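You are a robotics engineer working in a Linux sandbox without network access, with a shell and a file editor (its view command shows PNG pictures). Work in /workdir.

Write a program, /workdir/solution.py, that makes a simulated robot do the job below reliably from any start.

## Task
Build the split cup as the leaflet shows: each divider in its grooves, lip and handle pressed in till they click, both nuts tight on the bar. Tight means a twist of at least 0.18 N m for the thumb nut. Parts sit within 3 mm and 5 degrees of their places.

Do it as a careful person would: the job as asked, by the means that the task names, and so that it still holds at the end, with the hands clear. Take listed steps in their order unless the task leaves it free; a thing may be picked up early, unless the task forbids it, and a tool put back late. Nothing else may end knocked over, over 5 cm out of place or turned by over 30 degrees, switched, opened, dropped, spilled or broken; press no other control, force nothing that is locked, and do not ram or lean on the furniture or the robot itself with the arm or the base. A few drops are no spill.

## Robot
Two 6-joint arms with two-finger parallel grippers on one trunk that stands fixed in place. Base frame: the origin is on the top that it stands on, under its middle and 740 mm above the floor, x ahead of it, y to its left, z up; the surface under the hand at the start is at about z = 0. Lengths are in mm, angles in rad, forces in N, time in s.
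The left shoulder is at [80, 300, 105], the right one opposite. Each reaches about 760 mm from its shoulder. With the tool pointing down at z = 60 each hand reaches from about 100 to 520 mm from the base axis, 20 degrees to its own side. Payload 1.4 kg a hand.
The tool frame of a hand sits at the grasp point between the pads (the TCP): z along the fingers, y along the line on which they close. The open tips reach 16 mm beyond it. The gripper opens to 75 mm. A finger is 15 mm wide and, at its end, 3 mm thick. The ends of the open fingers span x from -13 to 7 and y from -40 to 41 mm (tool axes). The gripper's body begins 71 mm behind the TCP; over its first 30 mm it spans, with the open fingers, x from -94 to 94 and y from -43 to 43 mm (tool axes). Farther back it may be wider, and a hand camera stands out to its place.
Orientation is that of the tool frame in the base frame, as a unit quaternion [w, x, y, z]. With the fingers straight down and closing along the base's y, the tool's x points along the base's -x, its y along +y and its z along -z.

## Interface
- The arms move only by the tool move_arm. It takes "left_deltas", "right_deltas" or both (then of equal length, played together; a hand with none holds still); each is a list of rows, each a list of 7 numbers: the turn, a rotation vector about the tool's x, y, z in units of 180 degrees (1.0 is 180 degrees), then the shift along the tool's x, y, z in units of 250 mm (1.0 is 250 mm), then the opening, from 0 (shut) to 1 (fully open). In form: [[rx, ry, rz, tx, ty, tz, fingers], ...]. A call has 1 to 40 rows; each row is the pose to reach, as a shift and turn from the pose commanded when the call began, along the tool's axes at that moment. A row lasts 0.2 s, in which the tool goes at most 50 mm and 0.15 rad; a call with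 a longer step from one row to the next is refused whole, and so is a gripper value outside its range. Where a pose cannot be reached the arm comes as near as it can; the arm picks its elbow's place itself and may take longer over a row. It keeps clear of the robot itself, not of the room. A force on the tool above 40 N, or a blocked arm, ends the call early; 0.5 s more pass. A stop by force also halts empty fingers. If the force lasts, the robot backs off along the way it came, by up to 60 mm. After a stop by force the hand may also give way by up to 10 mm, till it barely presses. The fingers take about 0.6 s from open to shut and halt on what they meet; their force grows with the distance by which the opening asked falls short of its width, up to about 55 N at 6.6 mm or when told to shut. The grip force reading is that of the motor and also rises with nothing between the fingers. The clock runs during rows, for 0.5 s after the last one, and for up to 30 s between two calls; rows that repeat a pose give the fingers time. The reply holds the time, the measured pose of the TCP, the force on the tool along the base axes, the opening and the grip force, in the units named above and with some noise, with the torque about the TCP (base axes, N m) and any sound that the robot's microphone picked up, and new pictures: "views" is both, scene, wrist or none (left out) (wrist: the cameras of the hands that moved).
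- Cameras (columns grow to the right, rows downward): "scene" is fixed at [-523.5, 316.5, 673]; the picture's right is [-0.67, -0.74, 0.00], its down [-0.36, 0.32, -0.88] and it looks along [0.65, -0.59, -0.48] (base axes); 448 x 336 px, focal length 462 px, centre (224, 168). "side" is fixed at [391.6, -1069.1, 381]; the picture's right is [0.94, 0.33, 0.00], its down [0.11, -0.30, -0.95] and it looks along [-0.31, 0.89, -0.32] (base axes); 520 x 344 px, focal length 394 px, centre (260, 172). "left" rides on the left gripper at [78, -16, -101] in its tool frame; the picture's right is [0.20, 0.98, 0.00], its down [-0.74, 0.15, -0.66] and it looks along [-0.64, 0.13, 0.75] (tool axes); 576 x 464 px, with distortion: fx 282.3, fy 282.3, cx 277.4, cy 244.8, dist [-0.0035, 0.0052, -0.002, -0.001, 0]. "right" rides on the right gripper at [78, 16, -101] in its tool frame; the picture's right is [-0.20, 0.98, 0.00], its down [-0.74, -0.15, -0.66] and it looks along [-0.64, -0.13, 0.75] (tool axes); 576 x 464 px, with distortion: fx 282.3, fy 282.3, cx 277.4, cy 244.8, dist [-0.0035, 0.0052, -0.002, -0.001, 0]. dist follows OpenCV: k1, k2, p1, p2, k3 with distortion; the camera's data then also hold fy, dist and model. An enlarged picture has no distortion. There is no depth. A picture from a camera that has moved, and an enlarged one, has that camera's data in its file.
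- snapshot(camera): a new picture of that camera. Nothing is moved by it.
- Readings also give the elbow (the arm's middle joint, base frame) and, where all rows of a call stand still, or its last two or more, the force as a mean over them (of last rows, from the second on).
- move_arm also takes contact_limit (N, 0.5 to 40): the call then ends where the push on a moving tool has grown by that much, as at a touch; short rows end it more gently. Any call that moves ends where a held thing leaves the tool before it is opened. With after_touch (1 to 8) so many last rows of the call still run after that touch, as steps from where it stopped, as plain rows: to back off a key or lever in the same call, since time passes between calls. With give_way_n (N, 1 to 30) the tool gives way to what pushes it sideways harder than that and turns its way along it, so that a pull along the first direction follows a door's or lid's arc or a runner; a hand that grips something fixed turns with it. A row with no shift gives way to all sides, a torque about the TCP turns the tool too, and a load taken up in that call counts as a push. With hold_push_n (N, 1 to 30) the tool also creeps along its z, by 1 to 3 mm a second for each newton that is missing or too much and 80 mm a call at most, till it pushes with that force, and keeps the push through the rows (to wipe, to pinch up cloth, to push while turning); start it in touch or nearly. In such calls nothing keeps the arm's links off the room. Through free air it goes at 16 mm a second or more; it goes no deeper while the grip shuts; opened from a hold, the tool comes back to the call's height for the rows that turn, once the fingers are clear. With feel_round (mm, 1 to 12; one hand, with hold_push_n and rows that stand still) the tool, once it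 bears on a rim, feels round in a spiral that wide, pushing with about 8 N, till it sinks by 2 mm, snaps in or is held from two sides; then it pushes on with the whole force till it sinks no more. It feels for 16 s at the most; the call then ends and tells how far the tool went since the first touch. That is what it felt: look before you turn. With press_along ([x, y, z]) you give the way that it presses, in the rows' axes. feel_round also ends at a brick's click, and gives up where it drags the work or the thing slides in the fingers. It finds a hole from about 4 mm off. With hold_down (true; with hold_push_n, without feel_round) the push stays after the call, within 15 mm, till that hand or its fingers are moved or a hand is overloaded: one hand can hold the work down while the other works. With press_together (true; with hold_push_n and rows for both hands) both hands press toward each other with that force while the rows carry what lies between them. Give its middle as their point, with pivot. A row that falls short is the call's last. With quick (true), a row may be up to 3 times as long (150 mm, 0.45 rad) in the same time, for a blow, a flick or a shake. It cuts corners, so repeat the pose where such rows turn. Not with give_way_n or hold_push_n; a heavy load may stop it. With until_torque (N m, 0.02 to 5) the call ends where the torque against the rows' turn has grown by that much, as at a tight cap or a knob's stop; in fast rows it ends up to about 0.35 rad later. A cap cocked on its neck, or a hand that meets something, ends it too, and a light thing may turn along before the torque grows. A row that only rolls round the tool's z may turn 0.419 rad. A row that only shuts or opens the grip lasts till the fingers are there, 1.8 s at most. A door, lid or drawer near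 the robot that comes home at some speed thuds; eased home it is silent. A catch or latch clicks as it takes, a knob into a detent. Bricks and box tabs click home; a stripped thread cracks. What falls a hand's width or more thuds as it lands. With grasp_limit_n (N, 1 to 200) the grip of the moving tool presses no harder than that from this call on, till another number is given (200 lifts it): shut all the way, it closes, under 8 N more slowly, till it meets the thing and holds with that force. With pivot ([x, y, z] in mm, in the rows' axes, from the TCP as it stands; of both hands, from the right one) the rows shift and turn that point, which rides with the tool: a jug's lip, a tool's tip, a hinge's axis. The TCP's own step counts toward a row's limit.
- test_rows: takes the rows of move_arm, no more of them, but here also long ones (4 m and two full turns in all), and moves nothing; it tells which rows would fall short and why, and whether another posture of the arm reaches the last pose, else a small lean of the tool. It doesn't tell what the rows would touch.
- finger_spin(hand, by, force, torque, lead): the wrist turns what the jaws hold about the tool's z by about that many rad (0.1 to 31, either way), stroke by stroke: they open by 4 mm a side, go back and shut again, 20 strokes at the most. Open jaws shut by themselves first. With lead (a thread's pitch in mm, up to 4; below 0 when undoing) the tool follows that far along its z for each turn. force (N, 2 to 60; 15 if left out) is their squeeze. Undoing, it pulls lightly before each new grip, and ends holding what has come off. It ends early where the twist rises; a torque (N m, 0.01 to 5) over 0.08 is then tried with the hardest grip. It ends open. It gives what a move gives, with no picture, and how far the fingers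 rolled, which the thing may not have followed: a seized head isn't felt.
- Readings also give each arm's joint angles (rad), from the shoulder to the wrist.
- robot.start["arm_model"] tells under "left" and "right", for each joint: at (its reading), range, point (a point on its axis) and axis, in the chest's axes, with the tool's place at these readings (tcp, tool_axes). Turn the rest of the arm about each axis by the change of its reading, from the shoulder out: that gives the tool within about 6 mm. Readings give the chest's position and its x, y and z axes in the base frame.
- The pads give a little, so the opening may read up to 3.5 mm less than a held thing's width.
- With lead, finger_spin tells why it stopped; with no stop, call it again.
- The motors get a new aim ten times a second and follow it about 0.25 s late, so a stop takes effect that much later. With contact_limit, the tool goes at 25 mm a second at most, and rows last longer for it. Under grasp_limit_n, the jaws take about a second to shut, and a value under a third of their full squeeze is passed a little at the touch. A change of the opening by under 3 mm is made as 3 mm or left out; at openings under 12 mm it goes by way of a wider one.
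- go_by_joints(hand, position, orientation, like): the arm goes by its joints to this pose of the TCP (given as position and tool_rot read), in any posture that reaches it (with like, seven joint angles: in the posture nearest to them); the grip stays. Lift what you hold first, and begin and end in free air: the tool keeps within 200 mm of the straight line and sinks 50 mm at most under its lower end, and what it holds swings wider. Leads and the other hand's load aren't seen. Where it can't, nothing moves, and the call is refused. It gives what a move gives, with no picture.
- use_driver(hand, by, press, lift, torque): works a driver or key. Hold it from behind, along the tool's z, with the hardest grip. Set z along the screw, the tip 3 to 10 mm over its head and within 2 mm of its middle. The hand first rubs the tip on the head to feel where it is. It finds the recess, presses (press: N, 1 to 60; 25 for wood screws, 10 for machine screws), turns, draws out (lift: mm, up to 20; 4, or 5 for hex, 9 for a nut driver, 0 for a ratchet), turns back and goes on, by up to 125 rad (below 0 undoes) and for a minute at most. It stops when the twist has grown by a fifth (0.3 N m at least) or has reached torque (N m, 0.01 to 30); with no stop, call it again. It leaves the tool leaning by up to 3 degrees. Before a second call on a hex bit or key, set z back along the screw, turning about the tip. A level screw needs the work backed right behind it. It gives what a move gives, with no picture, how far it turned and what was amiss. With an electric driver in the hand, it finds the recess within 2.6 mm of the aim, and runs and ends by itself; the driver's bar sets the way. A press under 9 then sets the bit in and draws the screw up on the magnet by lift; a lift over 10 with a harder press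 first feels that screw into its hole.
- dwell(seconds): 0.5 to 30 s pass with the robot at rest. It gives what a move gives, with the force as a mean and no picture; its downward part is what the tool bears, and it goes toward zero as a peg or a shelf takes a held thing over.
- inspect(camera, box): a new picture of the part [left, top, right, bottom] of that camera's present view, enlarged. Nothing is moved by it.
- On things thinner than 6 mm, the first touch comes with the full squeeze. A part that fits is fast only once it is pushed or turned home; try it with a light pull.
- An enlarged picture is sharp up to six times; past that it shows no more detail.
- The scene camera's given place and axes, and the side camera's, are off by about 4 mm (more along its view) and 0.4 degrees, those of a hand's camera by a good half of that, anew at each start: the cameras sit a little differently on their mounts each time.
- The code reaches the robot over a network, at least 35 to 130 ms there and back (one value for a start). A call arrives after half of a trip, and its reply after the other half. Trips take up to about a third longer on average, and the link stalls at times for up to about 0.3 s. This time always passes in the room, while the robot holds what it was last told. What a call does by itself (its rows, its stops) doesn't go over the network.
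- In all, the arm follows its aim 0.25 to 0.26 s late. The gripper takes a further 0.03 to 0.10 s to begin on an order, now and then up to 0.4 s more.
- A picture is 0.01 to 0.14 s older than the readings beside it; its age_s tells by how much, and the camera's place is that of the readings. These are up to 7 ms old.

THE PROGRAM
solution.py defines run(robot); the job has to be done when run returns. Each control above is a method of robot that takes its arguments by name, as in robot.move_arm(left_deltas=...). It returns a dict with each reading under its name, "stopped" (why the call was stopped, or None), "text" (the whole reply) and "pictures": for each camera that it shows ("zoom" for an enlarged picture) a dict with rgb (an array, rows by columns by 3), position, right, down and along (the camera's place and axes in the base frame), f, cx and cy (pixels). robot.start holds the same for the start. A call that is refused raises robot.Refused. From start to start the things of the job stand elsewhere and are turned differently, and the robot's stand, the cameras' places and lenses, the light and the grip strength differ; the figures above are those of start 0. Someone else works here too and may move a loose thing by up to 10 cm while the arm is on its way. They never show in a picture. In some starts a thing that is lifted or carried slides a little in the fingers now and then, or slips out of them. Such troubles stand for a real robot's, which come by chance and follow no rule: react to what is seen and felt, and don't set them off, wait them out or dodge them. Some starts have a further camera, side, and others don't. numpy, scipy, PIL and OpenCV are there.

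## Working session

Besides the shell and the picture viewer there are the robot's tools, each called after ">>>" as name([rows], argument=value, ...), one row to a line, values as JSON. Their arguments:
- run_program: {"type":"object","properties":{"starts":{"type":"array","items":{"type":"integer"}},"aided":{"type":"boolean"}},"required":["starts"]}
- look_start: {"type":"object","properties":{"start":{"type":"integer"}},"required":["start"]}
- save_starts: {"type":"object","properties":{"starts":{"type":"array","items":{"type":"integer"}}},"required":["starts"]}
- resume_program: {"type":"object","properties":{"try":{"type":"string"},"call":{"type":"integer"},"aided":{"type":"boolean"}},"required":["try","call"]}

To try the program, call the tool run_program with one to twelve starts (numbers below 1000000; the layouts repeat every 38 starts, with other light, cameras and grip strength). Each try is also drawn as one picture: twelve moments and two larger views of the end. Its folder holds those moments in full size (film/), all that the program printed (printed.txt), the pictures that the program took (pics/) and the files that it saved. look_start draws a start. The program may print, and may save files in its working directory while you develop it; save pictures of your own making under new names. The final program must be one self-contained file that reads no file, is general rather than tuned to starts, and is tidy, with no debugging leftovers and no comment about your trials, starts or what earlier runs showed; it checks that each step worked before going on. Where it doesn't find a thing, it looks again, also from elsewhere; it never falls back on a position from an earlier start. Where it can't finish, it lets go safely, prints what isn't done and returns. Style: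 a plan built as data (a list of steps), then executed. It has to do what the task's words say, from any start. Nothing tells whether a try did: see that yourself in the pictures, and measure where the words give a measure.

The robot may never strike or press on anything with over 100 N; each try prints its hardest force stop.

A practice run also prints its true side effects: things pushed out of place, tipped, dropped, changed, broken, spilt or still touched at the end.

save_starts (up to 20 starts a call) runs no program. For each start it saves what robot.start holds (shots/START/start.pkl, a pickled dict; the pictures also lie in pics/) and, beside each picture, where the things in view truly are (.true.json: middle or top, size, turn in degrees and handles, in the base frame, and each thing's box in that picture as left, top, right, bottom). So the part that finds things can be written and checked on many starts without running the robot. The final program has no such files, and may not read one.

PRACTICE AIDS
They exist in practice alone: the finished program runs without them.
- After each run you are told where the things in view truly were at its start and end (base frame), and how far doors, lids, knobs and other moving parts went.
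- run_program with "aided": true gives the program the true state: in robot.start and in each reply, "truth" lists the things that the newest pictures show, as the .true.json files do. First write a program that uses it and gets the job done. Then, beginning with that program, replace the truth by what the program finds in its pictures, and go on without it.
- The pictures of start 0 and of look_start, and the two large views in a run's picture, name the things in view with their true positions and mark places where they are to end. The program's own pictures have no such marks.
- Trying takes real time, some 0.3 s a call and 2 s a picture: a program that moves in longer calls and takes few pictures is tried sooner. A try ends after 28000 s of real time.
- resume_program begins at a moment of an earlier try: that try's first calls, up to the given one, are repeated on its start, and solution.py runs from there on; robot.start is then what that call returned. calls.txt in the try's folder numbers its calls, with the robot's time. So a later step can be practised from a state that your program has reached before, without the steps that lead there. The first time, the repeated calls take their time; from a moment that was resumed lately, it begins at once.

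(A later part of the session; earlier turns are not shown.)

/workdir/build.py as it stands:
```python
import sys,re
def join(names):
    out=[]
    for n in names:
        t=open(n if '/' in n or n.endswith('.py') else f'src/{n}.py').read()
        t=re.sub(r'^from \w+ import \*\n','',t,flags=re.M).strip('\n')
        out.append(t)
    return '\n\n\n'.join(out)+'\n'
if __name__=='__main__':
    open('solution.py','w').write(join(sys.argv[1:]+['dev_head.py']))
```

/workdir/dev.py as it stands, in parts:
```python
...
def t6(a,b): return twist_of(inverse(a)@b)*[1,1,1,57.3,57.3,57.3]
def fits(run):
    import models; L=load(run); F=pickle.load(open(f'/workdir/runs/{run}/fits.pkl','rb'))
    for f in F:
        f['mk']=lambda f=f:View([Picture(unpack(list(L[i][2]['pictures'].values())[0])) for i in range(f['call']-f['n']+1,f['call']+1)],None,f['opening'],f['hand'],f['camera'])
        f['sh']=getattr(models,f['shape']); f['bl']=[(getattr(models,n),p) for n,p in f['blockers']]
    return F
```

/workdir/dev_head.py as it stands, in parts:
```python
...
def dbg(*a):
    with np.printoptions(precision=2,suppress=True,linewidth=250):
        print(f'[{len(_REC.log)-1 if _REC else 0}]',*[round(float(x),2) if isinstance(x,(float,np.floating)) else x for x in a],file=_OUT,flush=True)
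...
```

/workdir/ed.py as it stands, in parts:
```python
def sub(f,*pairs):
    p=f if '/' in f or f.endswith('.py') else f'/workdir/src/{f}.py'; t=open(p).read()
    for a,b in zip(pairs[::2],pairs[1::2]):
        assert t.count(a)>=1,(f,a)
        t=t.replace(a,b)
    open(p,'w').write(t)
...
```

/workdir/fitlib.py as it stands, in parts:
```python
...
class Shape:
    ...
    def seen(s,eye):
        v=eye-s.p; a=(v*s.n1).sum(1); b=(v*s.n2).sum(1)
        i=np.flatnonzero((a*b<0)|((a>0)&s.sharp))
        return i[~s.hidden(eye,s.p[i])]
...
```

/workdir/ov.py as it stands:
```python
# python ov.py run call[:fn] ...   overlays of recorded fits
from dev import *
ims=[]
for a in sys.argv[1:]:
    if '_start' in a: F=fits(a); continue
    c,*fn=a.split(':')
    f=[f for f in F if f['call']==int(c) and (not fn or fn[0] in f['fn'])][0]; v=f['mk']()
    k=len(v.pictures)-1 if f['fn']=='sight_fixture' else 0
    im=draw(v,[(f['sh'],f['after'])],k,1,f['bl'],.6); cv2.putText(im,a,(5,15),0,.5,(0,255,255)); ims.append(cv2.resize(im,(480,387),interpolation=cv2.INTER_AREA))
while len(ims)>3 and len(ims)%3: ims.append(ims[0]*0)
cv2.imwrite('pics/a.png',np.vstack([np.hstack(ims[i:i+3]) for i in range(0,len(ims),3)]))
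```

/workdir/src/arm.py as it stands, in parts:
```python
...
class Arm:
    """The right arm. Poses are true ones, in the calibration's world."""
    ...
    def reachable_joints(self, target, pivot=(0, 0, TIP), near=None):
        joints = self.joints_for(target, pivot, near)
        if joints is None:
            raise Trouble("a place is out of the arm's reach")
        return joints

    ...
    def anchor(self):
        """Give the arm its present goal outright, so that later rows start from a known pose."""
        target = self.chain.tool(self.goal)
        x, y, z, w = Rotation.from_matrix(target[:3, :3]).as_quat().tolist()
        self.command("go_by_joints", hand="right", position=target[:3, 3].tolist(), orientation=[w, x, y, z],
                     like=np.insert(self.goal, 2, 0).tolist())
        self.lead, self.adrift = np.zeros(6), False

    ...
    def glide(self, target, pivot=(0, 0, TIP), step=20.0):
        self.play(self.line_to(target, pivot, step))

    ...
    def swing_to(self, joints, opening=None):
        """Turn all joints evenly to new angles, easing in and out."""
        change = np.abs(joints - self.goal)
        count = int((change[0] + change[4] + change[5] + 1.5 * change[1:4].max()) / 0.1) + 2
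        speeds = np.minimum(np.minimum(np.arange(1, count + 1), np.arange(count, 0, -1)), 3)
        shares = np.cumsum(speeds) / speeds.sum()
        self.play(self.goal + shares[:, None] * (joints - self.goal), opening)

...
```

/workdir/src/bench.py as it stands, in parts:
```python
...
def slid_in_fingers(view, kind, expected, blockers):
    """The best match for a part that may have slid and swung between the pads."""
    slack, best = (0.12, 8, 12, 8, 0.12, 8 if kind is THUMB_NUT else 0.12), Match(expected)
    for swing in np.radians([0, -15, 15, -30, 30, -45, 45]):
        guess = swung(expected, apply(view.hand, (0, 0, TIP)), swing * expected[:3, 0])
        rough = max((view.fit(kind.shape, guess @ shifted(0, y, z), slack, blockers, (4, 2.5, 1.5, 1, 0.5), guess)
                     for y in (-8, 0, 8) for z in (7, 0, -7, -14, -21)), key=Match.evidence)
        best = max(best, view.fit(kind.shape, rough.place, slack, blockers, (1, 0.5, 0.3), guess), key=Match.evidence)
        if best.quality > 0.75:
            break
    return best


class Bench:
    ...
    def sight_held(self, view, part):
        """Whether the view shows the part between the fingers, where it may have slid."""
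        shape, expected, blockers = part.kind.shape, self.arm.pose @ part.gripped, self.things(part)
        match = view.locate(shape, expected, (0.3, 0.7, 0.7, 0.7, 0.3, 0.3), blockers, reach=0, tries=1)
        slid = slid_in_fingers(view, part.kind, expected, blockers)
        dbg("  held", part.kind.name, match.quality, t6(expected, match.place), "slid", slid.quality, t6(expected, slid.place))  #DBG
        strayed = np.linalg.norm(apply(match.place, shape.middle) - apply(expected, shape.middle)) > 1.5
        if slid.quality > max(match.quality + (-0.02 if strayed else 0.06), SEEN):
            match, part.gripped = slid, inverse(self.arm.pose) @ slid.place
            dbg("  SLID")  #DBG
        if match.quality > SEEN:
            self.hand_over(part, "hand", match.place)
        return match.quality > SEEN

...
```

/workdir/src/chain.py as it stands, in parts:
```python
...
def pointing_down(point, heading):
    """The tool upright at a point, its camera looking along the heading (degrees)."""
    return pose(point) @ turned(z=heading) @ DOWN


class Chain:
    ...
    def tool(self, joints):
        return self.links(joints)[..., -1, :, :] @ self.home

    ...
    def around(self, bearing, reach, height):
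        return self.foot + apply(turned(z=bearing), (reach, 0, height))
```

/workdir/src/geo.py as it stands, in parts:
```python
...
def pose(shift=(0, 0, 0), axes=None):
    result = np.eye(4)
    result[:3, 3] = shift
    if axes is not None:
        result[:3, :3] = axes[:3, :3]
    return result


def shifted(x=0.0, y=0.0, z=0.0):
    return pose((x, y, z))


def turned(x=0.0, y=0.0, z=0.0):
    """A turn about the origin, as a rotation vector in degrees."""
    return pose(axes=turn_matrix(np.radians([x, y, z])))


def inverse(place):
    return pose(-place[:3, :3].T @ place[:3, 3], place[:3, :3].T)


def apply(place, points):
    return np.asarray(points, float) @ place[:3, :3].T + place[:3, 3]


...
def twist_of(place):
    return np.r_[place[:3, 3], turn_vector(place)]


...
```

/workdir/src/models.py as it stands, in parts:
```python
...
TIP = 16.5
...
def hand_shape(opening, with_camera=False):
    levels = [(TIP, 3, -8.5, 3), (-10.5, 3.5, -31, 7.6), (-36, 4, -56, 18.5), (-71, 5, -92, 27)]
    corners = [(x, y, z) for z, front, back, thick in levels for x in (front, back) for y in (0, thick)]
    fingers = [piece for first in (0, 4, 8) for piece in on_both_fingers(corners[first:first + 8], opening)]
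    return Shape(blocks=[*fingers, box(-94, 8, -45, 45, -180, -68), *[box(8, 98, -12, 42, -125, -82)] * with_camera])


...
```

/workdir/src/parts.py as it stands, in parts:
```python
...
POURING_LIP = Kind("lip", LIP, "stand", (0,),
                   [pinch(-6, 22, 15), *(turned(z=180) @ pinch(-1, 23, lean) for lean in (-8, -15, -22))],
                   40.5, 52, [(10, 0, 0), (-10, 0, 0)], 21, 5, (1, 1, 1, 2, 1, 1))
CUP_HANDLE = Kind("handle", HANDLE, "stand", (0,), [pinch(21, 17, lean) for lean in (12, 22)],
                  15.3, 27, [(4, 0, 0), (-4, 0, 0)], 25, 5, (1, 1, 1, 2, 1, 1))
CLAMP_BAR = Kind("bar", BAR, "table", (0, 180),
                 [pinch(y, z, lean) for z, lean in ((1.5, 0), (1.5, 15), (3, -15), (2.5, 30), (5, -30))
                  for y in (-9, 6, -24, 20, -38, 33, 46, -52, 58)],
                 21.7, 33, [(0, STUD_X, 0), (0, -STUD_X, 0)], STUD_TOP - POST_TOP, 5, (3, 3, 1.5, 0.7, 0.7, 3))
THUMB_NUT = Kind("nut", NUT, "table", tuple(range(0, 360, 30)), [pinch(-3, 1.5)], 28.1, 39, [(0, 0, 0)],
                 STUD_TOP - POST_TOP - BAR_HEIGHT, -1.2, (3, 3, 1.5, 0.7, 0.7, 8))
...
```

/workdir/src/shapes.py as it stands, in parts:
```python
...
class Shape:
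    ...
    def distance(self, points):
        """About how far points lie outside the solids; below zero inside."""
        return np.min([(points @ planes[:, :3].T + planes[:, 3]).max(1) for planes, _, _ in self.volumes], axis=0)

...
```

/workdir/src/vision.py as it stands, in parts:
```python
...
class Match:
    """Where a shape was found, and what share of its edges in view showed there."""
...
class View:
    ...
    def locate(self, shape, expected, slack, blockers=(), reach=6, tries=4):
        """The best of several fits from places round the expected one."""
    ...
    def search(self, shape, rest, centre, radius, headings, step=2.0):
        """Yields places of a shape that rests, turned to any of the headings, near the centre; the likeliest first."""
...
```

View /workdir/pics/a.png

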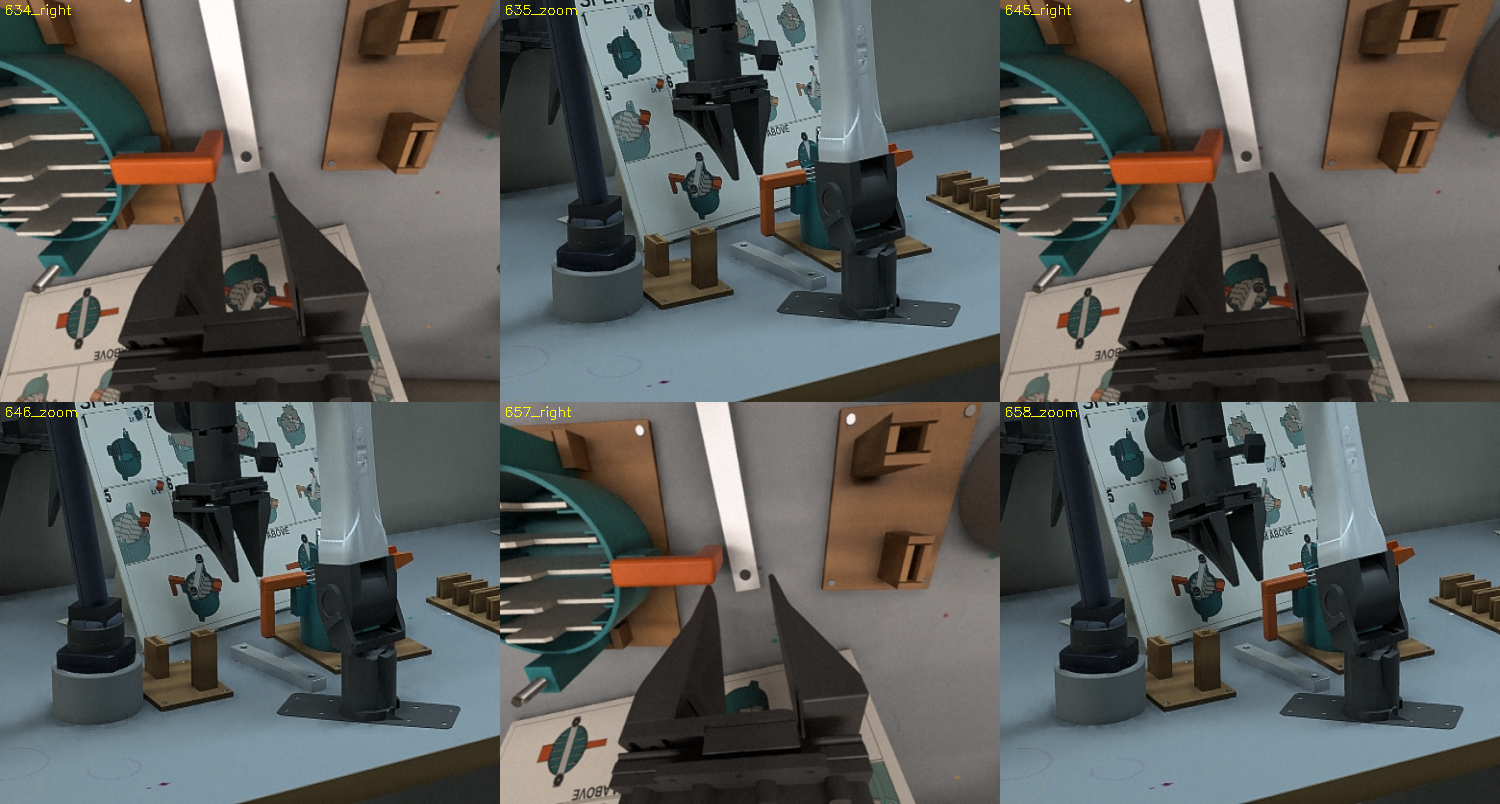

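```bash
cd /workdir && cat src/chain.py src/survey.py src/calibration.py src/geo.py
```

```text
from geo import *

# ---------------------------------------------------------------- kinematics

MOVING_JOINTS = [0, 1, 3, 4, 5, 6]
WRIST_PITCH = 3
LIMIT_MARGIN = 0.015
DOWN = pose(axes=np.diag([-1.0, 1.0, -1.0]))


def pointing_down(point, heading):
    """The tool upright at a point, its camera looking along the heading (degrees)."""
    return pose(point) @ turned(z=heading) @ DOWN


class Chain:
    """The right arm as its own model describes it. Joints may come as one set or as many."""

    def __init__(self, start):
        model = start["arm_model"]["right"]
        chest = np.round(start["chest position"])
        self.zero = np.array(model["at"])[MOVING_JOINTS]
        self.low, self.high = np.array(model["range"])[MOVING_JOINTS].T
        self.points = np.array(model["point"])[MOVING_JOINTS] + chest
        self.axes = unit(np.array(model["axis"])[MOVING_JOINTS])
        self.home = pose(model["tcp"] + chest, squared_up(np.array(model["tool_axes"]).T))
        self.foot = self.points[0] * [1, 1, 0]
        self.screws = np.zeros((6, 4, 4))
        self.screws[:, :3, :3] = np.cross(np.eye(3), self.axes[:, None])
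        self.screws[:, :3, 3] = np.cross(self.points, self.axes)

    def links(self, joints):
        change = (np.asarray(joints) - self.zero)[..., None, None]
        links = np.eye(4) + np.sin(change) * self.screws + (1 - np.cos(change)) * (self.screws @ self.screws)
        for i in range(1, 6):
            links[..., i, :, :] = links[..., i - 1, :, :] @ links[..., i, :, :]
        return links

    def tool(self, joints):
        return self.links(joints)[..., -1, :, :] @ self.home

    def skeleton(self, joints):
        """A point on each joint's axis, the axes, and the tool's pose."""
        links = self.links(joints)
        points = (links[..., :3, :3] @ self.points[..., None])[..., 0] + links[..., :3, 3]
        axes = (links[..., :3, :3] @ self.axes[..., None])[..., 0]
        return points, axes, links[..., -1, :, :] @ self.home

    def jacobian(self, joints, pivot=(0, 0, 0)):
        points, axes, tool = self.skeleton(joints)
        return np.hstack([np.cross(axes, apply(tool, pivot) - points), axes]).T

    def weight_torques(self, joints):
        """Roughly what each joint bears of the arm's own weight (N m)."""
        points, axes, tool = self.skeleton(joints)
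        ends = np.concatenate([points[..., 1:, :], tool[..., None, :3, 3]], axis=-2)
        levers = (points + ends)[..., None, :, :] / 2 - points[..., :, None, :]
        borne = np.triu(np.ones((6, 6))) * [0, 14, 10, 4.5, 4, 7]
        moments = np.cross((levers * borne[..., None]).sum(-2), [0, 0, -1e-3])
        return (moments * axes).sum(-1)

    def solve(self, target, near, forward=None, pivot=(0, 0, 0), most_pitch=np.inf):
        """Joints near the given ones that give the pose, or None.

        Where the wrist would bend by more than most_pitch, the tool leans about the pivot instead.
        """
        forward = forward or self.tool
        joints = np.array(near, float)
        for _ in range(60):
            gap = gap_between(forward(joints) @ pose(pivot), target @ pose(pivot))
            jacobian, room = self.jacobian(joints, pivot), most_pitch - joints[WRIST_PITCH]
            step = np.linalg.lstsq(jacobian, gap, rcond=None)[0]
            if step[WRIST_PITCH] > room:
                gap -= jacobian[:, WRIST_PITCH] * room
                jacobian[:3, WRIST_PITCH] = 0
                step = np.linalg.lstsq(jacobian, gap, rcond=None)[0]
                step[WRIST_PITCH] = room
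            joints += step * 0.4 / max(0.4, np.abs(step).max())
            if np.abs(step).max() < 1e-4:
                return joints
        return None

    def posture_for(self, target):
        """A first guess at the joints for a pose, with the elbow up."""
        bearing = np.radians(self.bearing(target[:3, 3]))
        roll = bearing - np.arctan2(-target[0, 1], target[1, 1])
        return np.array([bearing, 0.2, 1.7, 1.2, np.pi / 2, (roll + np.pi) % (2 * np.pi) - np.pi])

    def allows(self, joints, margin=LIMIT_MARGIN):
        return joints is not None and bool(np.all((joints > self.low + margin) & (joints < self.high - margin)))

    def bearing(self, point):
        return np.degrees(np.arctan2(point[1] - self.foot[1], point[0] - self.foot[0]))

    def reach(self, point):
        return np.linalg.norm((np.asarray(point) - self.foot)[..., :2], axis=-1)

    def around(self, bearing, reach, height):
        return self.foot + apply(turned(z=bearing), (reach, 0, height))
from arm import *

# ---------------------------------------------------------------- getting one's bearings

SURVEY_HEIGHT = 175.0
SURVEY_RINGS = ((205, 0), (170, 90), (320, 0))  # reach, and the camera's heading off the arm's own
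SURVEY_BEARINGS = (-70, -42, -14, 14, 42, 70)
TEAL = (160, 215, 0.3)


def teal_patch(view):
    """The width (pixels) of the broadest teal patch in a view, and the spot on the table under it."""
    mask = cv2.morphologyEx(hue_mask(view.pictures[0].rgb, *TEAL), cv2.MORPH_OPEN, np.ones((5, 5), np.uint8))
    mask = cv2.morphologyEx(mask, cv2.MORPH_CLOSE, np.ones((15, 15), np.uint8))
    depth = cv2.distanceTransform(np.pad(mask, 1), cv2.DIST_L2, 5)[1:-1, 1:-1]
    v, u = np.unravel_index(depth.argmax(), depth.shape)
    return 2 * depth.max(), view.ground_point((u, v), 62) * [1, 1, 0]


def first_sight_of_cup(view):
    """The cup in a view whose camera may still be centimetres and degrees off."""
    spot = teal_patch(view)[1]
    ray = unit(spot + [0, 0, 62] - view.camera[:3, 3])
    guesses = [view.slide_onto_edges(CUP, pose(spot + ray * depth) @ turned(z=heading), 20)
               for heading in range(0, 180, 10) for depth in (-20, -7, 7, 20)]
    rough = best_of(view.fit(CUP, guess.place @ turned(z=flip), (20, 20, 20, 5, 5, 10), reaches=(6, 4, 3, 2, 1))
                    for guess in sorted(guesses, key=lambda match: -match.quality)[:8] for flip in (0, 180))
    return best_of(view.locate(CUP, rough.place @ turned(z=flip), (5, 5, 5, 2.5, 2.5, 2.5), tries=8) for flip in (0, 180))


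def look_round(arm, reach, turn, height=SURVEY_HEIGHT):
    views = []
    for bearing in SURVEY_BEARINGS:
        target = pointing_down(arm.chain.around(bearing, reach, height), bearing + turn)
        arm.swing_to(arm.reachable_joints(target), min(3, arm.asked_opening))
        arm.come_to_rest()
        views.append(arm.look())
    return views


def survey(arm):
    """Learn how the camera sits on the hand, and look round the table from above."""
    arm.calibration = Calibration(arm.chain)
    arm.glide(shifted(z=max(5.0, 160 - arm.pose[2, 3])) @ arm.pose)
    arm.anchor()
    quality = 0.0
    for bearing in SURVEY_BEARINGS:
        arm.swing_to(arm.reachable_joints(pointing_down(arm.chain.around(bearing, SURVEY_RINGS[0][0], SURVEY_HEIGHT), bearing)), FULL_OPENING)
        arm.come_to_rest()
        quality = arm.calibration.learn_mount(arm.look(apply(arm.pose, finger_outline(FULL_OPENING).points)), quality)
        dbg("mount", quality)  #DBG
        if quality > 0.9:
            break
    if quality < 0.6:
        raise Trouble("the hand's camera doesn't show the fingers")
    return look_round(arm, *SURVEY_RINGS[0])


def calibrate(arm, views):
    """Find the cup, and look at it from several sides to learn the arm's errors."""
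    calibration = arm.calibration
    for view in sorted(views, key=lambda view: -teal_patch(view)[0])[:3]:
        match = first_sight_of_cup(view)
        dbg("cup first", match.quality, match.place[:3, 3])  #DBG
        if match.quality > 0.5:
            calibration.learn("cup", CUP, view, match.place)
            break
    else:
        raise Trouble("the cup isn't to be seen")
    for turn, back, height, pitch, roll in ((75, 10, 165, 0, 0), (50, 10, 165, 0, -18), (0, 10, 170, -18, 0),
                                            (0, 20, 150, 0, 18), (-55, 0, 160, 12, 0), (-100, 10, 165, 0, 0)):
        centre = calibration.place("cup")[:3, 3]
        heading = turned(z=arm.chain.bearing(centre) + turn)
        target = pose(centre + [0, 0, RIM]) @ heading @ turned(roll, pitch) @ shifted(-back, 0, height - RIM) @ DOWN
        arm.swing_to(arm.reachable_joints(target))
        arm.come_to_rest()
        view = arm.look(apply(calibration.place("cup"), CUP.points))
        match = view.locate(CUP, calibration.place("cup"), (4, 4, 4, 2, 2, 2), reach=20, tries=6)
        dbg("cup", match.quality, g6(calibration.place("cup") @ shifted(z=70), match.place @ shifted(z=70)))  #DBG
        if match.quality > 0.5:
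            calibration.learn("cup", CUP, view, match.place)
    if len(calibration.sightings) < 6:
        raise Trouble("the cup didn't stay in sight")
    for view in views:
        calibration.posed(view)
from chain import *
from vision import *

# ---------------------------------------------------------------- where the hand truly is


class Calibration:
    """How the true hand differs from its readings, learnt from sightings of things that stand still.

    Its world has the table's top at z = 0 and otherwise follows the base frame.
    """

    # Joint offsets, sag per N m, shift and tilt of the arm's foot, shift and tilt of the hand.
    SPREAD = np.r_[np.radians([0.01, 2.5, 2.5, 2.5, 2.5, 2.5]), np.radians([0.001, 0.2, 0.2, 0.5, 0.5, 0.001]),
                   0.01, 0.01, 8, np.radians([1.5, 1.5, 0.01]), 1, 1, 1, np.radians([0.3, 0.3, 0.3])]

    def __init__(self, chain):
        self.chain = chain
        self.mount = CAMERA_MOUNT
        self.errors = np.zeros(len(self.SPREAD))
        self.spots = {}
        self.sightings = []

    def hand(self, joints, errors=None):
        errors = (self.errors if errors is None else errors) * self.SPREAD
        true_joints = joints + errors[:6] + errors[6:12] * self.chain.weight_torques(joints)
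        foot = pose(self.chain.foot)
        return foot @ nudge(errors[12:18]) @ inverse(foot) @ self.chain.tool(true_joints) @ nudge(errors[18:])

    def posed(self, view):
        view.hand = self.hand(view.joints)
        view.camera = view.hand @ self.mount
        return view

    def place(self, name):
        return self.upright(self.spots[name])

    @staticmethod
    def upright(spot):
        return shifted(spot[0], spot[1]) @ turned(z=spot[2])

    def learn_mount(self, view, best_so_far=0.0):
        """Find the camera's place on the hand from the outline of the fingers. Tells how well it fits."""
        own = View(view.pictures, view.joints, view.opening, np.eye(4), CAMERA_MOUNT, own_fingers_hide=False)
        match = own.locate(finger_outline(view.opening), np.eye(4), (4, 3, 4, 0.25, 0.25, 0.25), reach=8, tries=8)
        if match.quality > best_so_far:
            self.mount = inverse(match.place) @ CAMERA_MOUNT
        return max(match.quality, best_so_far)

    def forget(self, name):
        """A thing has been moved. Its sightings so far still tell of the arm, but not of its place."""
        former = (name, len(self.spots))
        self.spots[former] = self.spots.pop(name)
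        self.sightings = [(former if seen == name else seen, *rest) for seen, *rest in self.sightings]

    def learn(self, name, shape, view, place):
        self.spots.setdefault(name, np.r_[place[:2, 3], heading_of(place)])
        self.sightings.append((name, view.joints, inverse(view.camera) @ place @ pose(shape.middle), pose(shape.middle)))
        names, joints, seen, middles = zip(*self.sightings)
        which = [list(self.spots).index(name) for name in names]
        joints, seen, count = np.array(joints), self.mount @ np.array(seen), len(self.errors)

        def misfit(values):
            found = self.hand(joints, values[:count]) @ seen
            known = np.array([self.upright(spot) for spot in values[count:].reshape(-1, 3)])[which] @ middles
            turns = Rotation.from_matrix(found[:, :3, :3] @ known[:, :3, :3].transpose(0, 2, 1)).as_rotvec()
            gaps = np.c_[(found - known)[:, :3, 3] / 0.6, np.degrees(turns) / 0.25]
            gaps *= (1 + (gaps ** 2).sum(1, keepdims=True) / 16) ** -0.3
            return np.r_[gaps.ravel(), values[:count]]

        values = least_squares(misfit, np.r_[self.errors, np.ravel(list(self.spots.values()))], max_nfev=25, ftol=1e-4).x
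        self.errors = values[:count]
        self.spots = dict(zip(self.spots, values[count:].reshape(-1, 3)))
from dataclasses import dataclass, replace
from functools import lru_cache
from itertools import islice, product

import cv2
import numpy as np
from scipy.optimize import least_squares, linear_sum_assignment
from scipy.spatial import ConvexHull
from scipy.spatial.transform import Rotation


# ---------------------------------------------------------------- poses (4 x 4, mm)

def turn_matrix(vector):
    return cv2.Rodrigues(np.asarray(vector, float))[0]


def turn_vector(matrix):
    return Rotation.from_matrix(matrix[:3, :3]).as_rotvec()


def pose(shift=(0, 0, 0), axes=None):
    result = np.eye(4)
    result[:3, 3] = shift
    if axes is not None:
        result[:3, :3] = axes[:3, :3]
    return result


def shifted(x=0.0, y=0.0, z=0.0):
    return pose((x, y, z))


def turned(x=0.0, y=0.0, z=0.0):
    """A turn about the origin, as a rotation vector in degrees."""
    return pose(axes=turn_matrix(np.radians([x, y, z])))


def inverse(place):
    return pose(-place[:3, :3].T @ place[:3, 3], place[:3, :3].T)


def apply(place, points):
    return np.asarray(points, float) @ place[:3, :3].T + place[:3, 3]


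def nudge(twist):
    """The pose for a shift (mm) and a rotation vector (rad)."""
    return pose(twist[:3], turn_matrix(twist[3:]))


def twist_of(place):
    return np.r_[place[:3, 3], turn_vector(place)]


def unit(vector):
    vector = np.asarray(vector, float)
    return vector / (np.linalg.norm(vector, axis=-1, keepdims=True) + 1e-12)


def squared_up(axes):
    """The rotation nearest to a matrix of rounded axes."""
    left, _, right = np.linalg.svd(axes)
    return left @ right


def gap_between(here, there):
    """Shift and rotation vector from one pose to another, along the axes both are given in."""
    return np.r_[there[:3, 3] - here[:3, 3], turn_vector(there[:3, :3] @ here[:3, :3].T)]


def swung(place, pivot, vector):
    """A pose turned about a point by a rotation vector (rad)."""
    return pose(pivot, turn_matrix(vector)) @ pose(-np.asarray(pivot)) @ place


def between(here, there, share):
    gap = gap_between(here, there) * share
    return pose(here[:3, 3] + gap[:3], turn_matrix(gap[3:]) @ here[:3, :3])


def heading_of(place):
    """Where a pose's x axis points, seen from above (degrees)."""
    return np.degrees(np.arctan2(place[1, 0], place[0, 0]))
```

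```bash
cd /workdir && cat > exp/near.py <<'E'
def run(robot):
    arm=Arm(robot); ch=arm.chain
    arm.glide(shifted(z=60)@arm.pose); arm.anchor()
    for off in (0,45,90,115):
      arm.swing_to(arm.reachable_joints(pointing_down(ch.around(-30,205,180),-30+off)),33); arm.anchor()
      for lean in (0,15,-15):
        for z in (2,50):
          R=list(range(200,60,-10)); rows=[]; o=inverse(ch.tool(arm.goal)); T=[]
          for r in R:
            t=pose(ch.around(-30,r,z))@turned(z=-30+off)@turned(y=lean)@pointing_down((0,0,TIP),0); T.append(t)
            tw=twist_of(o@t); rows.append(np.r_[tw[3:]/np.pi,tw[:3]/250,33/75].tolist())
          try: rep=robot.test_rows(right_deltas=rows)
          except robot.Refused as e: dbg(off,lean,z,'refused',e); continue
          dbg(off,lean,z,{k:v for k,v in rep.items() if k not in('text','pictures')} if (off,lean,z)==(0,0,2) else '',rep['text'][:700])
          sol=hand_shape(33,True)
          dbg('   axis room',[(r,round(float(sol.distance(apply(inverse(t),[ch.foot+[0,0,h] for h in range(0,350,5)])).min()))) for r,t in zip(R,T)])
E
python build.py $(cat LIB) exp/near.py
```

```text
(no output)
```

>>> run_program(starts=[21], aided=true)

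```text
start 21: the program ran to its end; ended at 21 s after 34 calls; force stops 0; side effects: none; picture: runs/028_start21/film.png
truly, at the start (base frame, mm): narrow divider middle [409.0, -404.0, 47.0], turned -45.0 degrees; medium divider middle [494.0, -319.0, 47.0], turned -45.0 degrees; wide divider middle [467.0, -346.0, 47.0], turned -45.0 degrees; medium divider middle [383.0, -431.0, 47.0], turned -45.0 degrees; narrow divider middle [438.0, -375.0, 47.0], turned -45.0 degrees; clamp bar middle [156.0, -161.0, 6.0], turned -36.0 degrees; thumb nut middle [319.0, -506.0, 8.0], turned -12.0 degrees; thumb nut middle [492.0, -509.0, 8.0], turned -8.0 degrees; cup handle middle [58.0, -84.0, 42.0], turned -45.0 degrees; pouring lip middle [108.0, -36.0, 39.0], turned -45.0 degrees; leaflet middle [409.0, 1.0, 133.0], turned -30.0 degrees; split cup middle [277.0, -213.0, 59.0], turned -45.0 degrees; scraper middle [571.0, -532.0, 61.0], turned -45.0 degrees
truly, at the end (base frame, mm): narrow divider middle [409.0, -404.0, 47.0], turned -45.0 degrees; medium divider middle [494.0, -319.0, 47.0], turned -45.0 degrees; wide divider middle [467.0, -346.0, 47.0], turned -45.0 degrees; medium divider middle [383.0, -431.0, 47.0], turned -45.0 degrees; narrow divider middle [438.0, -375.0, 47.0], turned -45.0 degrees; clamp bar middle [156.0, -161.0, 6.0], turned -36.0 degrees; thumb nut middle [319.0, -506.0, 8.0], turned -12.0 degrees; thumb nut middle [492.0, -509.0, 8.0], turned -8.0 degrees; cup handle middle [58.0, -84.0, 42.0], turned -45.0 degrees; pouring lip middle [108.0, -36.0, 39.0], turned -45.0 degrees; split cup middle [277.0, -213.0, 59.0], turned -45.0 degrees; leaflet middle [409.0, 1.0, 133.0], turned -30.0 degrees; scraper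 middle [571.0, -532.0, 61.0], turned -45.0 degrees; scraper middle [614.0, -489.0, 61.0], turned -45.0 degrees
cpu 0 calls 35 pictures 4
```

```bash
cd /workdir && cut -c1-520 runs/028_start21/debug.txt | head -14
```

```text
[5] 0 0 2 {'stopped': None, 'right hand would fall short': "row 5, 6, 7, 8, 9, 10, 11, 12, 13, 14 (row 5: the arm would meet the robot's body; short by 5.0 mm and 0.0 rad; no clear posture reaches the last pose from here)", 'truth': [{'name': 'narrow divider', 'centre': [409.0, -404.0, 47.0], 'size': [78.0, 2.0, 82.0], 'yaw': -45.0, 'tilt': 1, 'foot_top_z': [6.0, 88.0]}, {'name': 'medium divider', 'centre': [494.0, -319.0, 47.0], 'size': [103.0, 2.0, 82.0], 'yaw': -45.0, 'tilt': 1, 'foot_top_z': [6.0, 88.0]}, {'nam
[5]    axis room [(200, 102), (190, 92), (180, 82), (170, 72), (160, 62), (150, 52), (140, 42), (130, 32), (120, 22), (110, 12), (100, 2), (90, -8), (80, -12), (70, -12)]
[6] 0 0 50  right hand would fall short: row 8, 9, 10, 11, 12, 13, 14 (row 8: the arm would meet the robot's body; short by 11.0 mm and 0.0 rad; no clear posture reaches the last pose from here; it does with the tool turned by [-0.454, 0.262, 0.0] rad about the base axes)
[6]    axis room [(200, 102), (190, 92), (180, 82), (170, 72), (160, 62), (150, 52), (140, 42), (130, 32), (120, 22), (110, 12), (100, 2), (90, -8), (80, -12), (70, -12)]
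[7] 0 15 2  right hand would fall short: row 9, 10, 11, 12, 13, 14 (row 9: the arm would meet the robot's body; short by 10.0 mm and 0.0 rad; no clear posture reaches the last pose from here; it does with the tool turned by [-0.122, 0.506, 0.087] rad about the base axes)
[7]    axis room [(200, 108), (190, 99), (180, 91), (170, 83), (160, 74), (150, 67), (140, 59), (130, 50), (120, 42), (110, 34), (100, 25), (90, 17), (80, 10), (70, 1)]
[8] 0 15 50  right hand would fall short: row 12, 13, 14 (row 12: the arm would meet the robot's body; short by 13.0 mm and 0.0 rad; no clear posture reaches the last pose from here; it does with the tool turned by [-0.436, 0.244, 0.14] rad about the base axes)
[8]    axis room [(200, 107), (190, 99), (180, 91), (170, 83), (160, 75), (150, 66), (140, 58), (130, 50), (120, 42), (110, 34), (100, 26), (90, 17), (80, 9), (70, 1)]
[9] 0 -15 2  right hand would fall short: row 2, 3, 4, 5, 6, 7, 8, 9, 10, 11, 12, 13, 14 (row 2: the arm would meet the robot's body; short by 9.0 mm and 0.0 rad; no clear posture reaches the last pose from here)
[9]    axis room [(200, 57), (190, 49), (180, 40), (170, 32), (160, 24), (150, 16), (140, 8), (130, 0), (120, -9), (110, -12), (100, -12), (90, -12), (80, -12), (70, -12)]
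[10] 0 -15 50  right hand would fall short: row 4, 5, 6, 7, 8, 9, 10, 11, 12, 13, 14 (row 4: the arm would meet the robot's body; short by 12.0 mm and 0.0 rad; no clear posture reaches the last pose from here)
[10]    axis room [(200, 56), (190, 48), (180, 40), (170, 33), (160, 24), (150, 16), (140, 7), (130, -1), (120, -9), (110, -12), (100, -12), (90, -12), (80, -12), (70, -12)]
[13] 45 0 2  right hand would fall short: row 9, 10, 11, 12, 13, 14 (row 9: the arm would meet the robot's body; short by 6.0 mm and 0.0 rad; no clear posture reaches the last pose from here; it does with the tool turned by [0.262, 0.454, 0.0] rad about the base axes)
[13]    axis room [(200, 99), (190, 92), (180, 85), (170, 78), (160, 71), (150, 64), (140, 57), (130, 50), (120, 43), (110, 36), (100, 29), (90, 22), (80, 15), (70, 7)]
```

```bash
cd /workdir && python - <<'E'
import re
L=open('runs/028_start21/debug.txt').read().splitlines()
for a,b in zip(L[::2],L[1::2]):
    m=re.search(r'\(row (\d+): ([^;]*); short by ([\d.]+)',a); rooms=eval(b.split('axis room')[1])
    print(a.split()[1:4], m and (rooms[int(m[1])-1],m[2],m[3]))
E
```

```text
['0', '0', '2'] ((160, 62), "the arm would meet the robot's body", '5.0')
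['0', '0', '50'] ((130, 32), "the arm would meet the robot's body", '11.0')
['0', '15', '2'] ((120, 42), "the arm would meet the robot's body", '10.0')
['0', '15', '50'] ((90, 17), "the arm would meet the robot's body", '13.0')
['0', '-15', '2'] ((190, 49), "the arm would meet the robot's body", '9.0')
['0', '-15', '50'] ((170, 33), "the arm would meet the robot's body", '12.0')
['45', '0', '2'] ((120, 43), "the arm would meet the robot's body", '6.0')
['45', '0', '50'] ((100, 29), "the arm would meet the robot's body", '6.0')
['45', '15', '2'] ((120, 43), "the arm would meet the robot's body", '4.0')
['45', '15', '50'] ((90, 22), "the arm would meet the robot's body", '7.0')
['45', '-15', '2'] ((110, 33), "the arm would meet the robot's body", '12.0')
['45', '-15', '50'] ((110, 33), "the arm would meet the robot's body", '4.0')
['90', '0', '2'] ((100, 44), "the arm would meet the robot's body", '7.0')
['90', '0', '50'] ((100, 43), "the arm would meet the robot's body", '4.0')
['90', '15', '2'] ((90, 37), "the arm would meet the robot's body", '10.0')
['90', '15', '50'] ((90, 37), "the arm would meet the robot's body", '12.0')
['90', '-15', '2'] ((100, 43), "the arm would meet the robot's body", '12.0')
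['90', '-15', '50'] ((100, 44), "the arm would meet the robot's body", '6.0')
['115', '0', '2'] ((110, 44), "the arm would meet the robot's body", '13.0')
['115', '0', '50'] ((110, 43), "the arm would meet the robot's body", '9.0')
['115', '15', '2'] ((110, 44), "the arm would meet the robot's body", '6.0')
['115', '15', '50'] ((110, 43), "the arm would meet the robot's body", '10.0')
['115', '-15', '2'] ((110, 44), "the arm would meet the robot's body", '11.0')
['115', '-15', '50'] ((100, 37), "the arm would meet the robot's body", '11.0')
```

```bash
cd /workdir && for r in runs/02[4567]_start*; do echo -n "$r "; sed -n '/STEP lay the bar/,$p' $r/debug.txt | grep -m1 holds | cut -c1-120; done; cat ed.py
```

```text
runs/024_start10 [480]   holds [ 12.68   9.5  148.    14.43 162.59  14.31  14.7  164.52  15.6  160.76 140.41 165.79 135.79    inf 144.52 
runs/024_start11 runs/024_start12 [512]   holds [  2.5    2.84   7.     2.7  136.14   3.58   3.97 165.19   4.87 134.41 140.34 154.93 151.11    inf 161.12 
runs/024_start13 [451]   holds [   inf    inf    inf    inf    inf    inf    inf    inf    inf    inf    inf    inf    inf    inf    inf 
runs/024_start15 [524]   holds [   inf    inf    inf    inf    inf   4.84   6.15    inf   5.97    inf    inf    inf    inf    inf    inf 
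runs/024_start16 [544]   holds [ 26.31   2.89 153.4    3.74 162.9    4.62   4.   164.68   4.9  165.87 146.83 167.11  31.46    inf 141.83 
runs/024_start17 [534]   holds [  3.41   2.76   3.57   2.63  21.39   3.52   3.91 155.32   4.82  31.62 142.69 149.57 152.77 168.33 161.95 
runs/024_start21 runs/024_start59 runs/024_start9 [497]   holds [  1.98   2.25   3.23   3.05    inf   3.88   4.22    inf   6.1     inf    inf    inf 144.36    inf   9.15 
runs/025_start18 [518]   holds [  0.84   1.23   1.96   2.15   3.08   3.07   3.51   4.7    4.45 168.42 145.34 169.58  11.7  168.39   7.89 
runs/025_start19 [498]   holds [  1.73   2.05   2.92   2.89   4.11   3.75   4.12   5.8    5.01    inf 145.43    inf 144.26    inf  27.85 
runs/025_start20 [479]   holds [   inf 161.6     inf 158.95    inf 133.41   4.85    inf   5.69    inf    inf    inf    inf    inf    inf 
runs/025_start22 [476]   holds [   inf    inf    inf    inf    inf    inf    inf    inf    inf    inf    inf    inf    inf    inf    inf 
runs/025_start23 [462]   holds [   inf    inf    inf    inf    inf    inf    inf    inf    inf    inf    inf    inf    inf    inf    inf 
runs/025_start24 [487]   holds [   inf    inf    inf    inf    inf    inf    inf    inf    inf    inf    inf    inf    inf    inf    inf 
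runs/025_start25 [570]   holds [   inf    inf    inf   3.86    inf   4.67   4.98    inf   6.82    inf    inf    inf    inf    inf    inf 
runs/025_start26 [506]   holds [  1.59   1.87   2.83   2.68   4.07   3.51   3.86   5.82   4.74    inf   7.22    inf   7.97    inf   8.74 
runs/025_start27 [528]   holds [  3.05   2.34   4.28   3.15    inf   3.98   4.33    inf   5.19    inf    inf    inf 157.08    inf 167.29 
runs/025_start28 [514]   holds [   inf    inf    inf    inf    inf    inf    inf    inf    inf    inf    inf    inf    inf    inf    inf 
runs/025_start29 [531]   holds [  inf   inf   inf   inf   inf   inf   inf   inf   inf   inf   inf   inf   inf   inf   inf   inf   inf   i
runs/025_start97 [531]   holds [160.78 163.31    inf 163.09    inf 164.89 165.21    inf 168.04    inf    inf    inf    inf    inf    inf 
runs/026_start135 [590]   holds [   inf    inf    inf    inf    inf    inf    inf    inf    inf    inf    inf    inf    inf    inf    inf 
runs/026_start2 [474]   holds [  1.37   1.7    3.55   2.56   3.74   3.44   3.83   6.43  23.76 169.84 164.6  162.74  24.84    inf   8.48 
runs/026_start30 [478]   holds [   inf    inf    inf    inf    inf    inf    inf    inf    inf    inf    inf    inf    inf    inf    inf 
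runs/026_start31 [485]   holds [   inf    inf    inf    inf    inf    inf    inf    inf  11.28    inf    inf    inf    inf    inf    inf 
runs/026_start32 [494]   holds [   inf    inf    inf    inf    inf    inf    inf    inf    inf    inf    inf    inf    inf    inf    inf 
runs/026_start33 [562]   holds [   inf    inf    inf    inf    inf    inf    inf    inf    inf    inf    inf    inf    inf    inf    inf 
runs/026_start34 [542]   holds [   inf    inf    inf    inf    inf    inf    inf    inf    inf    inf    inf    inf    inf    inf    inf 
runs/026_start35 [483]   holds [  2.04   2.31   3.28   3.11    inf   3.94   4.28    inf   5.14    inf    inf    inf 172.45    inf 173.2  
runs/026_start36 [517]   holds [   inf    inf    inf    inf    inf    inf    inf    inf 133.43    inf    inf    inf    inf    inf    inf 
runs/026_start37 [548]   holds [  3.18   3.48   6.39   3.3     inf   5.14   4.49    inf   5.35    inf    inf    inf    inf    inf 171.01 
runs/026_start4 [486]   holds [  1.31   1.66   2.46   2.54   4.61   3.43   3.84   6.27   4.75 147.29 158.31 138.66 169.32  30.8  172.92 
runs/027_start21 [626]   holds [ 38.62  51.39 133.16 153.54 162.43] tips [ 0. 58.  3.] lean -0.26 heading 54.84
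runs/027_start3 [614]   holds [5.83 6.95 7.05 7.74 8.16] tips [ 0.  58.   1.5] lean 0.0 heading 174.3
runs/027_start6 [594]   holds [ 4.29  8.04 10.2  15.32 16.65] tips [ 0.  58.   1.5] lean 0.0 heading -2.35
runs/027_start9 def sub(f,*pairs):
    p=f if '/' in f or f.endswith('.py') else f'/workdir/src/{f}.py'; t=open(p).read()
    for a,b in zip(pairs[::2],pairs[1::2]):
        assert t.count(a)>=1,(f,a)
        t=t.replace(a,b)
    open(p,'w').write(t)
def cut(f,start,end,new):
    p=f'/workdir/src/{f}.py'; t=open(p).read(); a=t.index(start); b=t.index(end,a+1) if end else len(t)
    open(p,'w').write(t[:a]+new+t[b:])
```

```bash
cd /workdir && cp -r src src_bak_027 && python - <<'E'
from ed import *
sub('bench','slack, best = (0.12, 8, 12, 8, 0.12, 8 if kind is THUMB_NUT else 0.12), Match(expected)','slack, best = (0.2, 8, 12, 8, 1, 8 if kind is THUMB_NUT else 0.15), Match(expected)',
 '(0.3, 0.7, 0.7, 0.7, 0.3, 0.3), blockers','(0.5, 0.7, 0.7, 0.7, 1.5, 0.3), blockers')
E
cat > t_h3.py <<'E'
from dev import *
import builtins; builtins.dbg=lambda *a:0
from plan import *
import os
from multiprocessing import Pool
K={'LIP':POURING_LIP,'HANDLE':CUP_HANDLE,'BAR':CLAMP_BAR,'NUT':THUMB_NUT}
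def job(run):
    out=[]; seen={}
    for f in fits(run):
        k=f['shape']
        if f['fn']!='sight_held' or k not in sys.argv[1:]: continue
        seen[k]=seen.get(k,0)+1
        if seen[k]>3: continue
        v=f['mk'](); e=f['before']; sh=f['sh']
        firm=v.locate(sh,e,(0.5, 0.7, 0.7, 0.7, 1.5, 0.3),f['bl'],reach=0,tries=1)
        s=slid_in_fingers(v,K[k],e,f['bl'])
        out.append((k,run,f['call'],seen[k],firm.quality,s.quality,t6(e,firm.place),t6(e,s.place),t6(f['after'],s.place)))
    return out
runs=sorted(r for r in os.listdir('runs') if r[:3] in('025','026','027') and os.path.exists(f'runs/{r}/fits.pkl'))
with Pool(2) as p: R=sum(p.map(job,runs),[])
for k in sys.argv[1:]:
  for first in (1,0):
    S=[r for r in R if r[0]==k and r[4]>.7 and (r[3]==1)==first]
    print(k,first,len(S),'firm',np.quantile([r[4] for r in S],[0,.1,.5]),'slid-firm',np.quantile([r[5]-r[4] for r in S],[0,.5,.9,1]),'mean',np.mean([r[7] for r in S],0),'sd',np.std([r[7] for r in S],0))
for r in R:
    if r[4]<.75 or r[5]>r[4]+.04: print(r[:4],'%.2f %.2f'%r[4:6],r[6],r[7],r[8])
E
time python t_h3.py LIP HANDLE BAR NUT
```

```text
LIP 1 27 firm [0.79 0.91 0.93] slid-firm [-0.1  -0.    0.    0.04] mean [ 0.05 -0.61  0.1  -0.99 -0.04  0.01] sd [0.1  0.63 0.45 1.16 0.16 0.05]
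LIP 0 53 firm [0.72 0.76 0.87] slid-firm [-0.12 -0.    0.03  0.12] mean [ 0.02  0.08 -0.08 -0.46 -0.01 -0.01] sd [0.18 0.61 0.34 1.33 0.27 0.04]
HANDLE 1 27 firm [0.9  0.93 0.97] slid-firm [-0.13 -0.01  0.01  0.03] mean [-0.   -0.95  0.31 -0.03 -0.13  0.01] sd [0.06 1.09 0.8  0.93 0.14 0.02]
HANDLE 0 52 firm [0.81 0.84 0.87] slid-firm [-0.07  0.    0.02  0.05] mean [-0.17  0.24 -0.28  0.32  0.3  -0.01] sd [0.31 0.7  0.68 0.53 0.65 0.04]
BAR 1 23 firm [0.75 0.87 0.94] slid-firm [-0.09 -0.01  0.01  0.02] mean [ 0.04 -0.06  0.36 -0.2   0.36  0.04] sd [0.09 1.01 1.01 0.89 0.67 0.1 ]
BAR 0 46 firm [0.75 0.86 0.9 ] slid-firm [-0.05  0.    0.01  0.22] mean [ 0.01  0.08 -0.2   0.    0.14  0.03] sd [0.2  0.59 1.29 0.8  1.06 0.06]
NUT 1 23 firm [0.88 0.9  0.93] slid-firm [-0.02 -0.    0.01  0.02] mean [ 0.03  0.07  0.17 -0.43  0.14  0.08] sd [0.03 0.38 0.2  0.12 0.11 0.17]
NUT 0 46 firm [0.84 0.86 0.88] slid-firm [-0.01 -0.    0.01  0.03] mean [ 0.02  0.06 -0.17  0.11 -0.03 -0.01] sd [0.03 0.14 0.54 0.33 0.08 0.09]
('HANDLE', '025_start18', 491, 2) 0.43 0.87 [ 0.16  0.11  0.32 -0.28 -0.78  0.04] [ 0.03 -2.63 -9.62 -4.86 -0.63 -0.17] [ 0.1  -0.54  0.5  -0.24 -0.53 -0.1 ]
('BAR', '025_start19', 520, 1) 0.75 0.75 [ 0.    0.17 -0.25  0.07 -0.77  0.02] [ 0.03  0.35 -0.72  0.24 -0.28  0.04] [ 0.11  0.2  -0.6   0.2  -0.25  0.03]
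('BAR', '025_start20', 520, 3) 0.75 0.97 [ 0.34  0.61  0.51  1.01 -1.9   0.19] [ 0.49  1.53 -3.13  3.74 -1.76  0.16] [ 0.4  -0.24 -0.74  0.82 -1.79  0.18]
('HANDLE', '025_start24', 448, 2) 0.53 0.89 [ 0.13 -0.35  0.08 -0.11 -1.22 -0.02] [ 0.19 -0.45 -5.6  -1.48 -0.58 -0.12] [ 0.16  0.01  0.04  0.07 -0.48 -0.1 ]
('LIP', '025_start28', 398, 2) 0.75 0.88 [-0.21 -0.25 -1.31 -1.15  0.38 -0.15] [-0.1   1.21 -1.55  1.8   0.24 -0.04] [-0.13 -0.05  0.01 -0.05  0.2   0.01]
('LIP', '025_start97', 383, 1) 0.80 0.84 [ 0.18 -0.59 -0.06 -0.01 -0.32 -0.03] [ 0.24 -1.36 -0.12 -2.53 -0.49  0.01] [ 0.22 -0.78 -0.07 -2.54 -0.41  0.11]
('LIP', '025_start97', 394, 2) 0.73 0.76 [ 0.14 -0.18 -0.23 -0.15 -0.26  0.02] [ 0.19 -0.83 -0.18 -2.47 -0.31  0.04] [ 0.18 -0.65  0.05 -2.34 -0.27  0.08]
('LIP', '025_start97', 405, 3) 0.72 0.77 [ 0.2  -0.08 -0.15 -0.08 -0.41  0.09] [ 0.15 -0.71 -0.04 -2.41 -0.27  0.05] [ 0.17 -0.68  0.01 -2.36 -0.28  0.07]
('LIP', '026_start135', 445, 3) 0.73 0.78 [ 0.15  0.01  0.05 -0.03 -0.21  0.05] [ 0.13 -2.28  0.2  -4.42 -0.19  0.  ] [ 0.13 -2.29  0.2  -4.45 -0.2   0.01]
('BAR', '026_start2', 511, 2) 0.83 0.89 [-0.5  -0.17 -0.97  0.04 -2.97  0.29] [-0.12 -0.33 -4.96 -1.02  0.96  0.04] [-0.11  0.03 -0.09  0.11  0.87  0.02]
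('HANDLE', '026_start32', 461, 2) 0.83 0.87 [-0.07 -0.39 -1.35  0.   -0.57 -0.14] [ 0.07  0.55 -2.65  0.05 -0.3  -0.08] [ 0.06 -0.09  0.09 -0.03 -0.24 -0.05]
('LIP', '026_start37', 441, 2) 0.64 0.89 [-0.32 -0.06 -1.5   0.86  0.52  0.16] [-0.09  1.26 -3.31  2.29  0.17 -0.01] [-0.1  -0.08  0.02 -0.06  0.14  0.01]
('LIP', '027_start21', 490, 3) 0.75 0.78 [ 1.15 -0.28  0.34 -0.28 -1.69 -0.31] [ 1.12 -1.05  0.27 -2.72 -1.6  -0.15] [ 1.03 -0.5   0.23 -2.06 -1.4   0.31]
('HANDLE', '027_start3', 574, 2) 0.93 0.97 [-0.64 -0.32  0.03  0.23  0.81 -0.07] [-0.12 -0.18  0.3   0.82 -0.15 -0.03] [ 0.07  0.07  0.21  0.45 -0.18  0.08]
('HANDLE', '027_start3', 586, 3) 0.82 0.86 [-0.64  0.68 -0.27  0.41  1.17 -0.  ] [-0.53  1.84 -1.42  1.65  1.3   0.02] [-0.31  1.63 -1.53  1.52  1.13  0.09]
('BAR', '027_start3', 698, 2) 0.76 0.82 [ 0.98  0.07  0.46 -0.03  0.54  0.23] [ 0.1  -1.49  6.18 -3.26 -0.47  0.03] [ 0.07  0.18  0.07 -0.17 -0.46  0.01]
real	0m37.289s
user	1m6.378s
sys	0m2.107s
```

```bash
cd /workdir && python ov.py 025_start97 383:held 405:held 026_start135 445:held 027_start21 490:held 026_start37 441:held 025_start28 398:held
```

```text
(no output)
```

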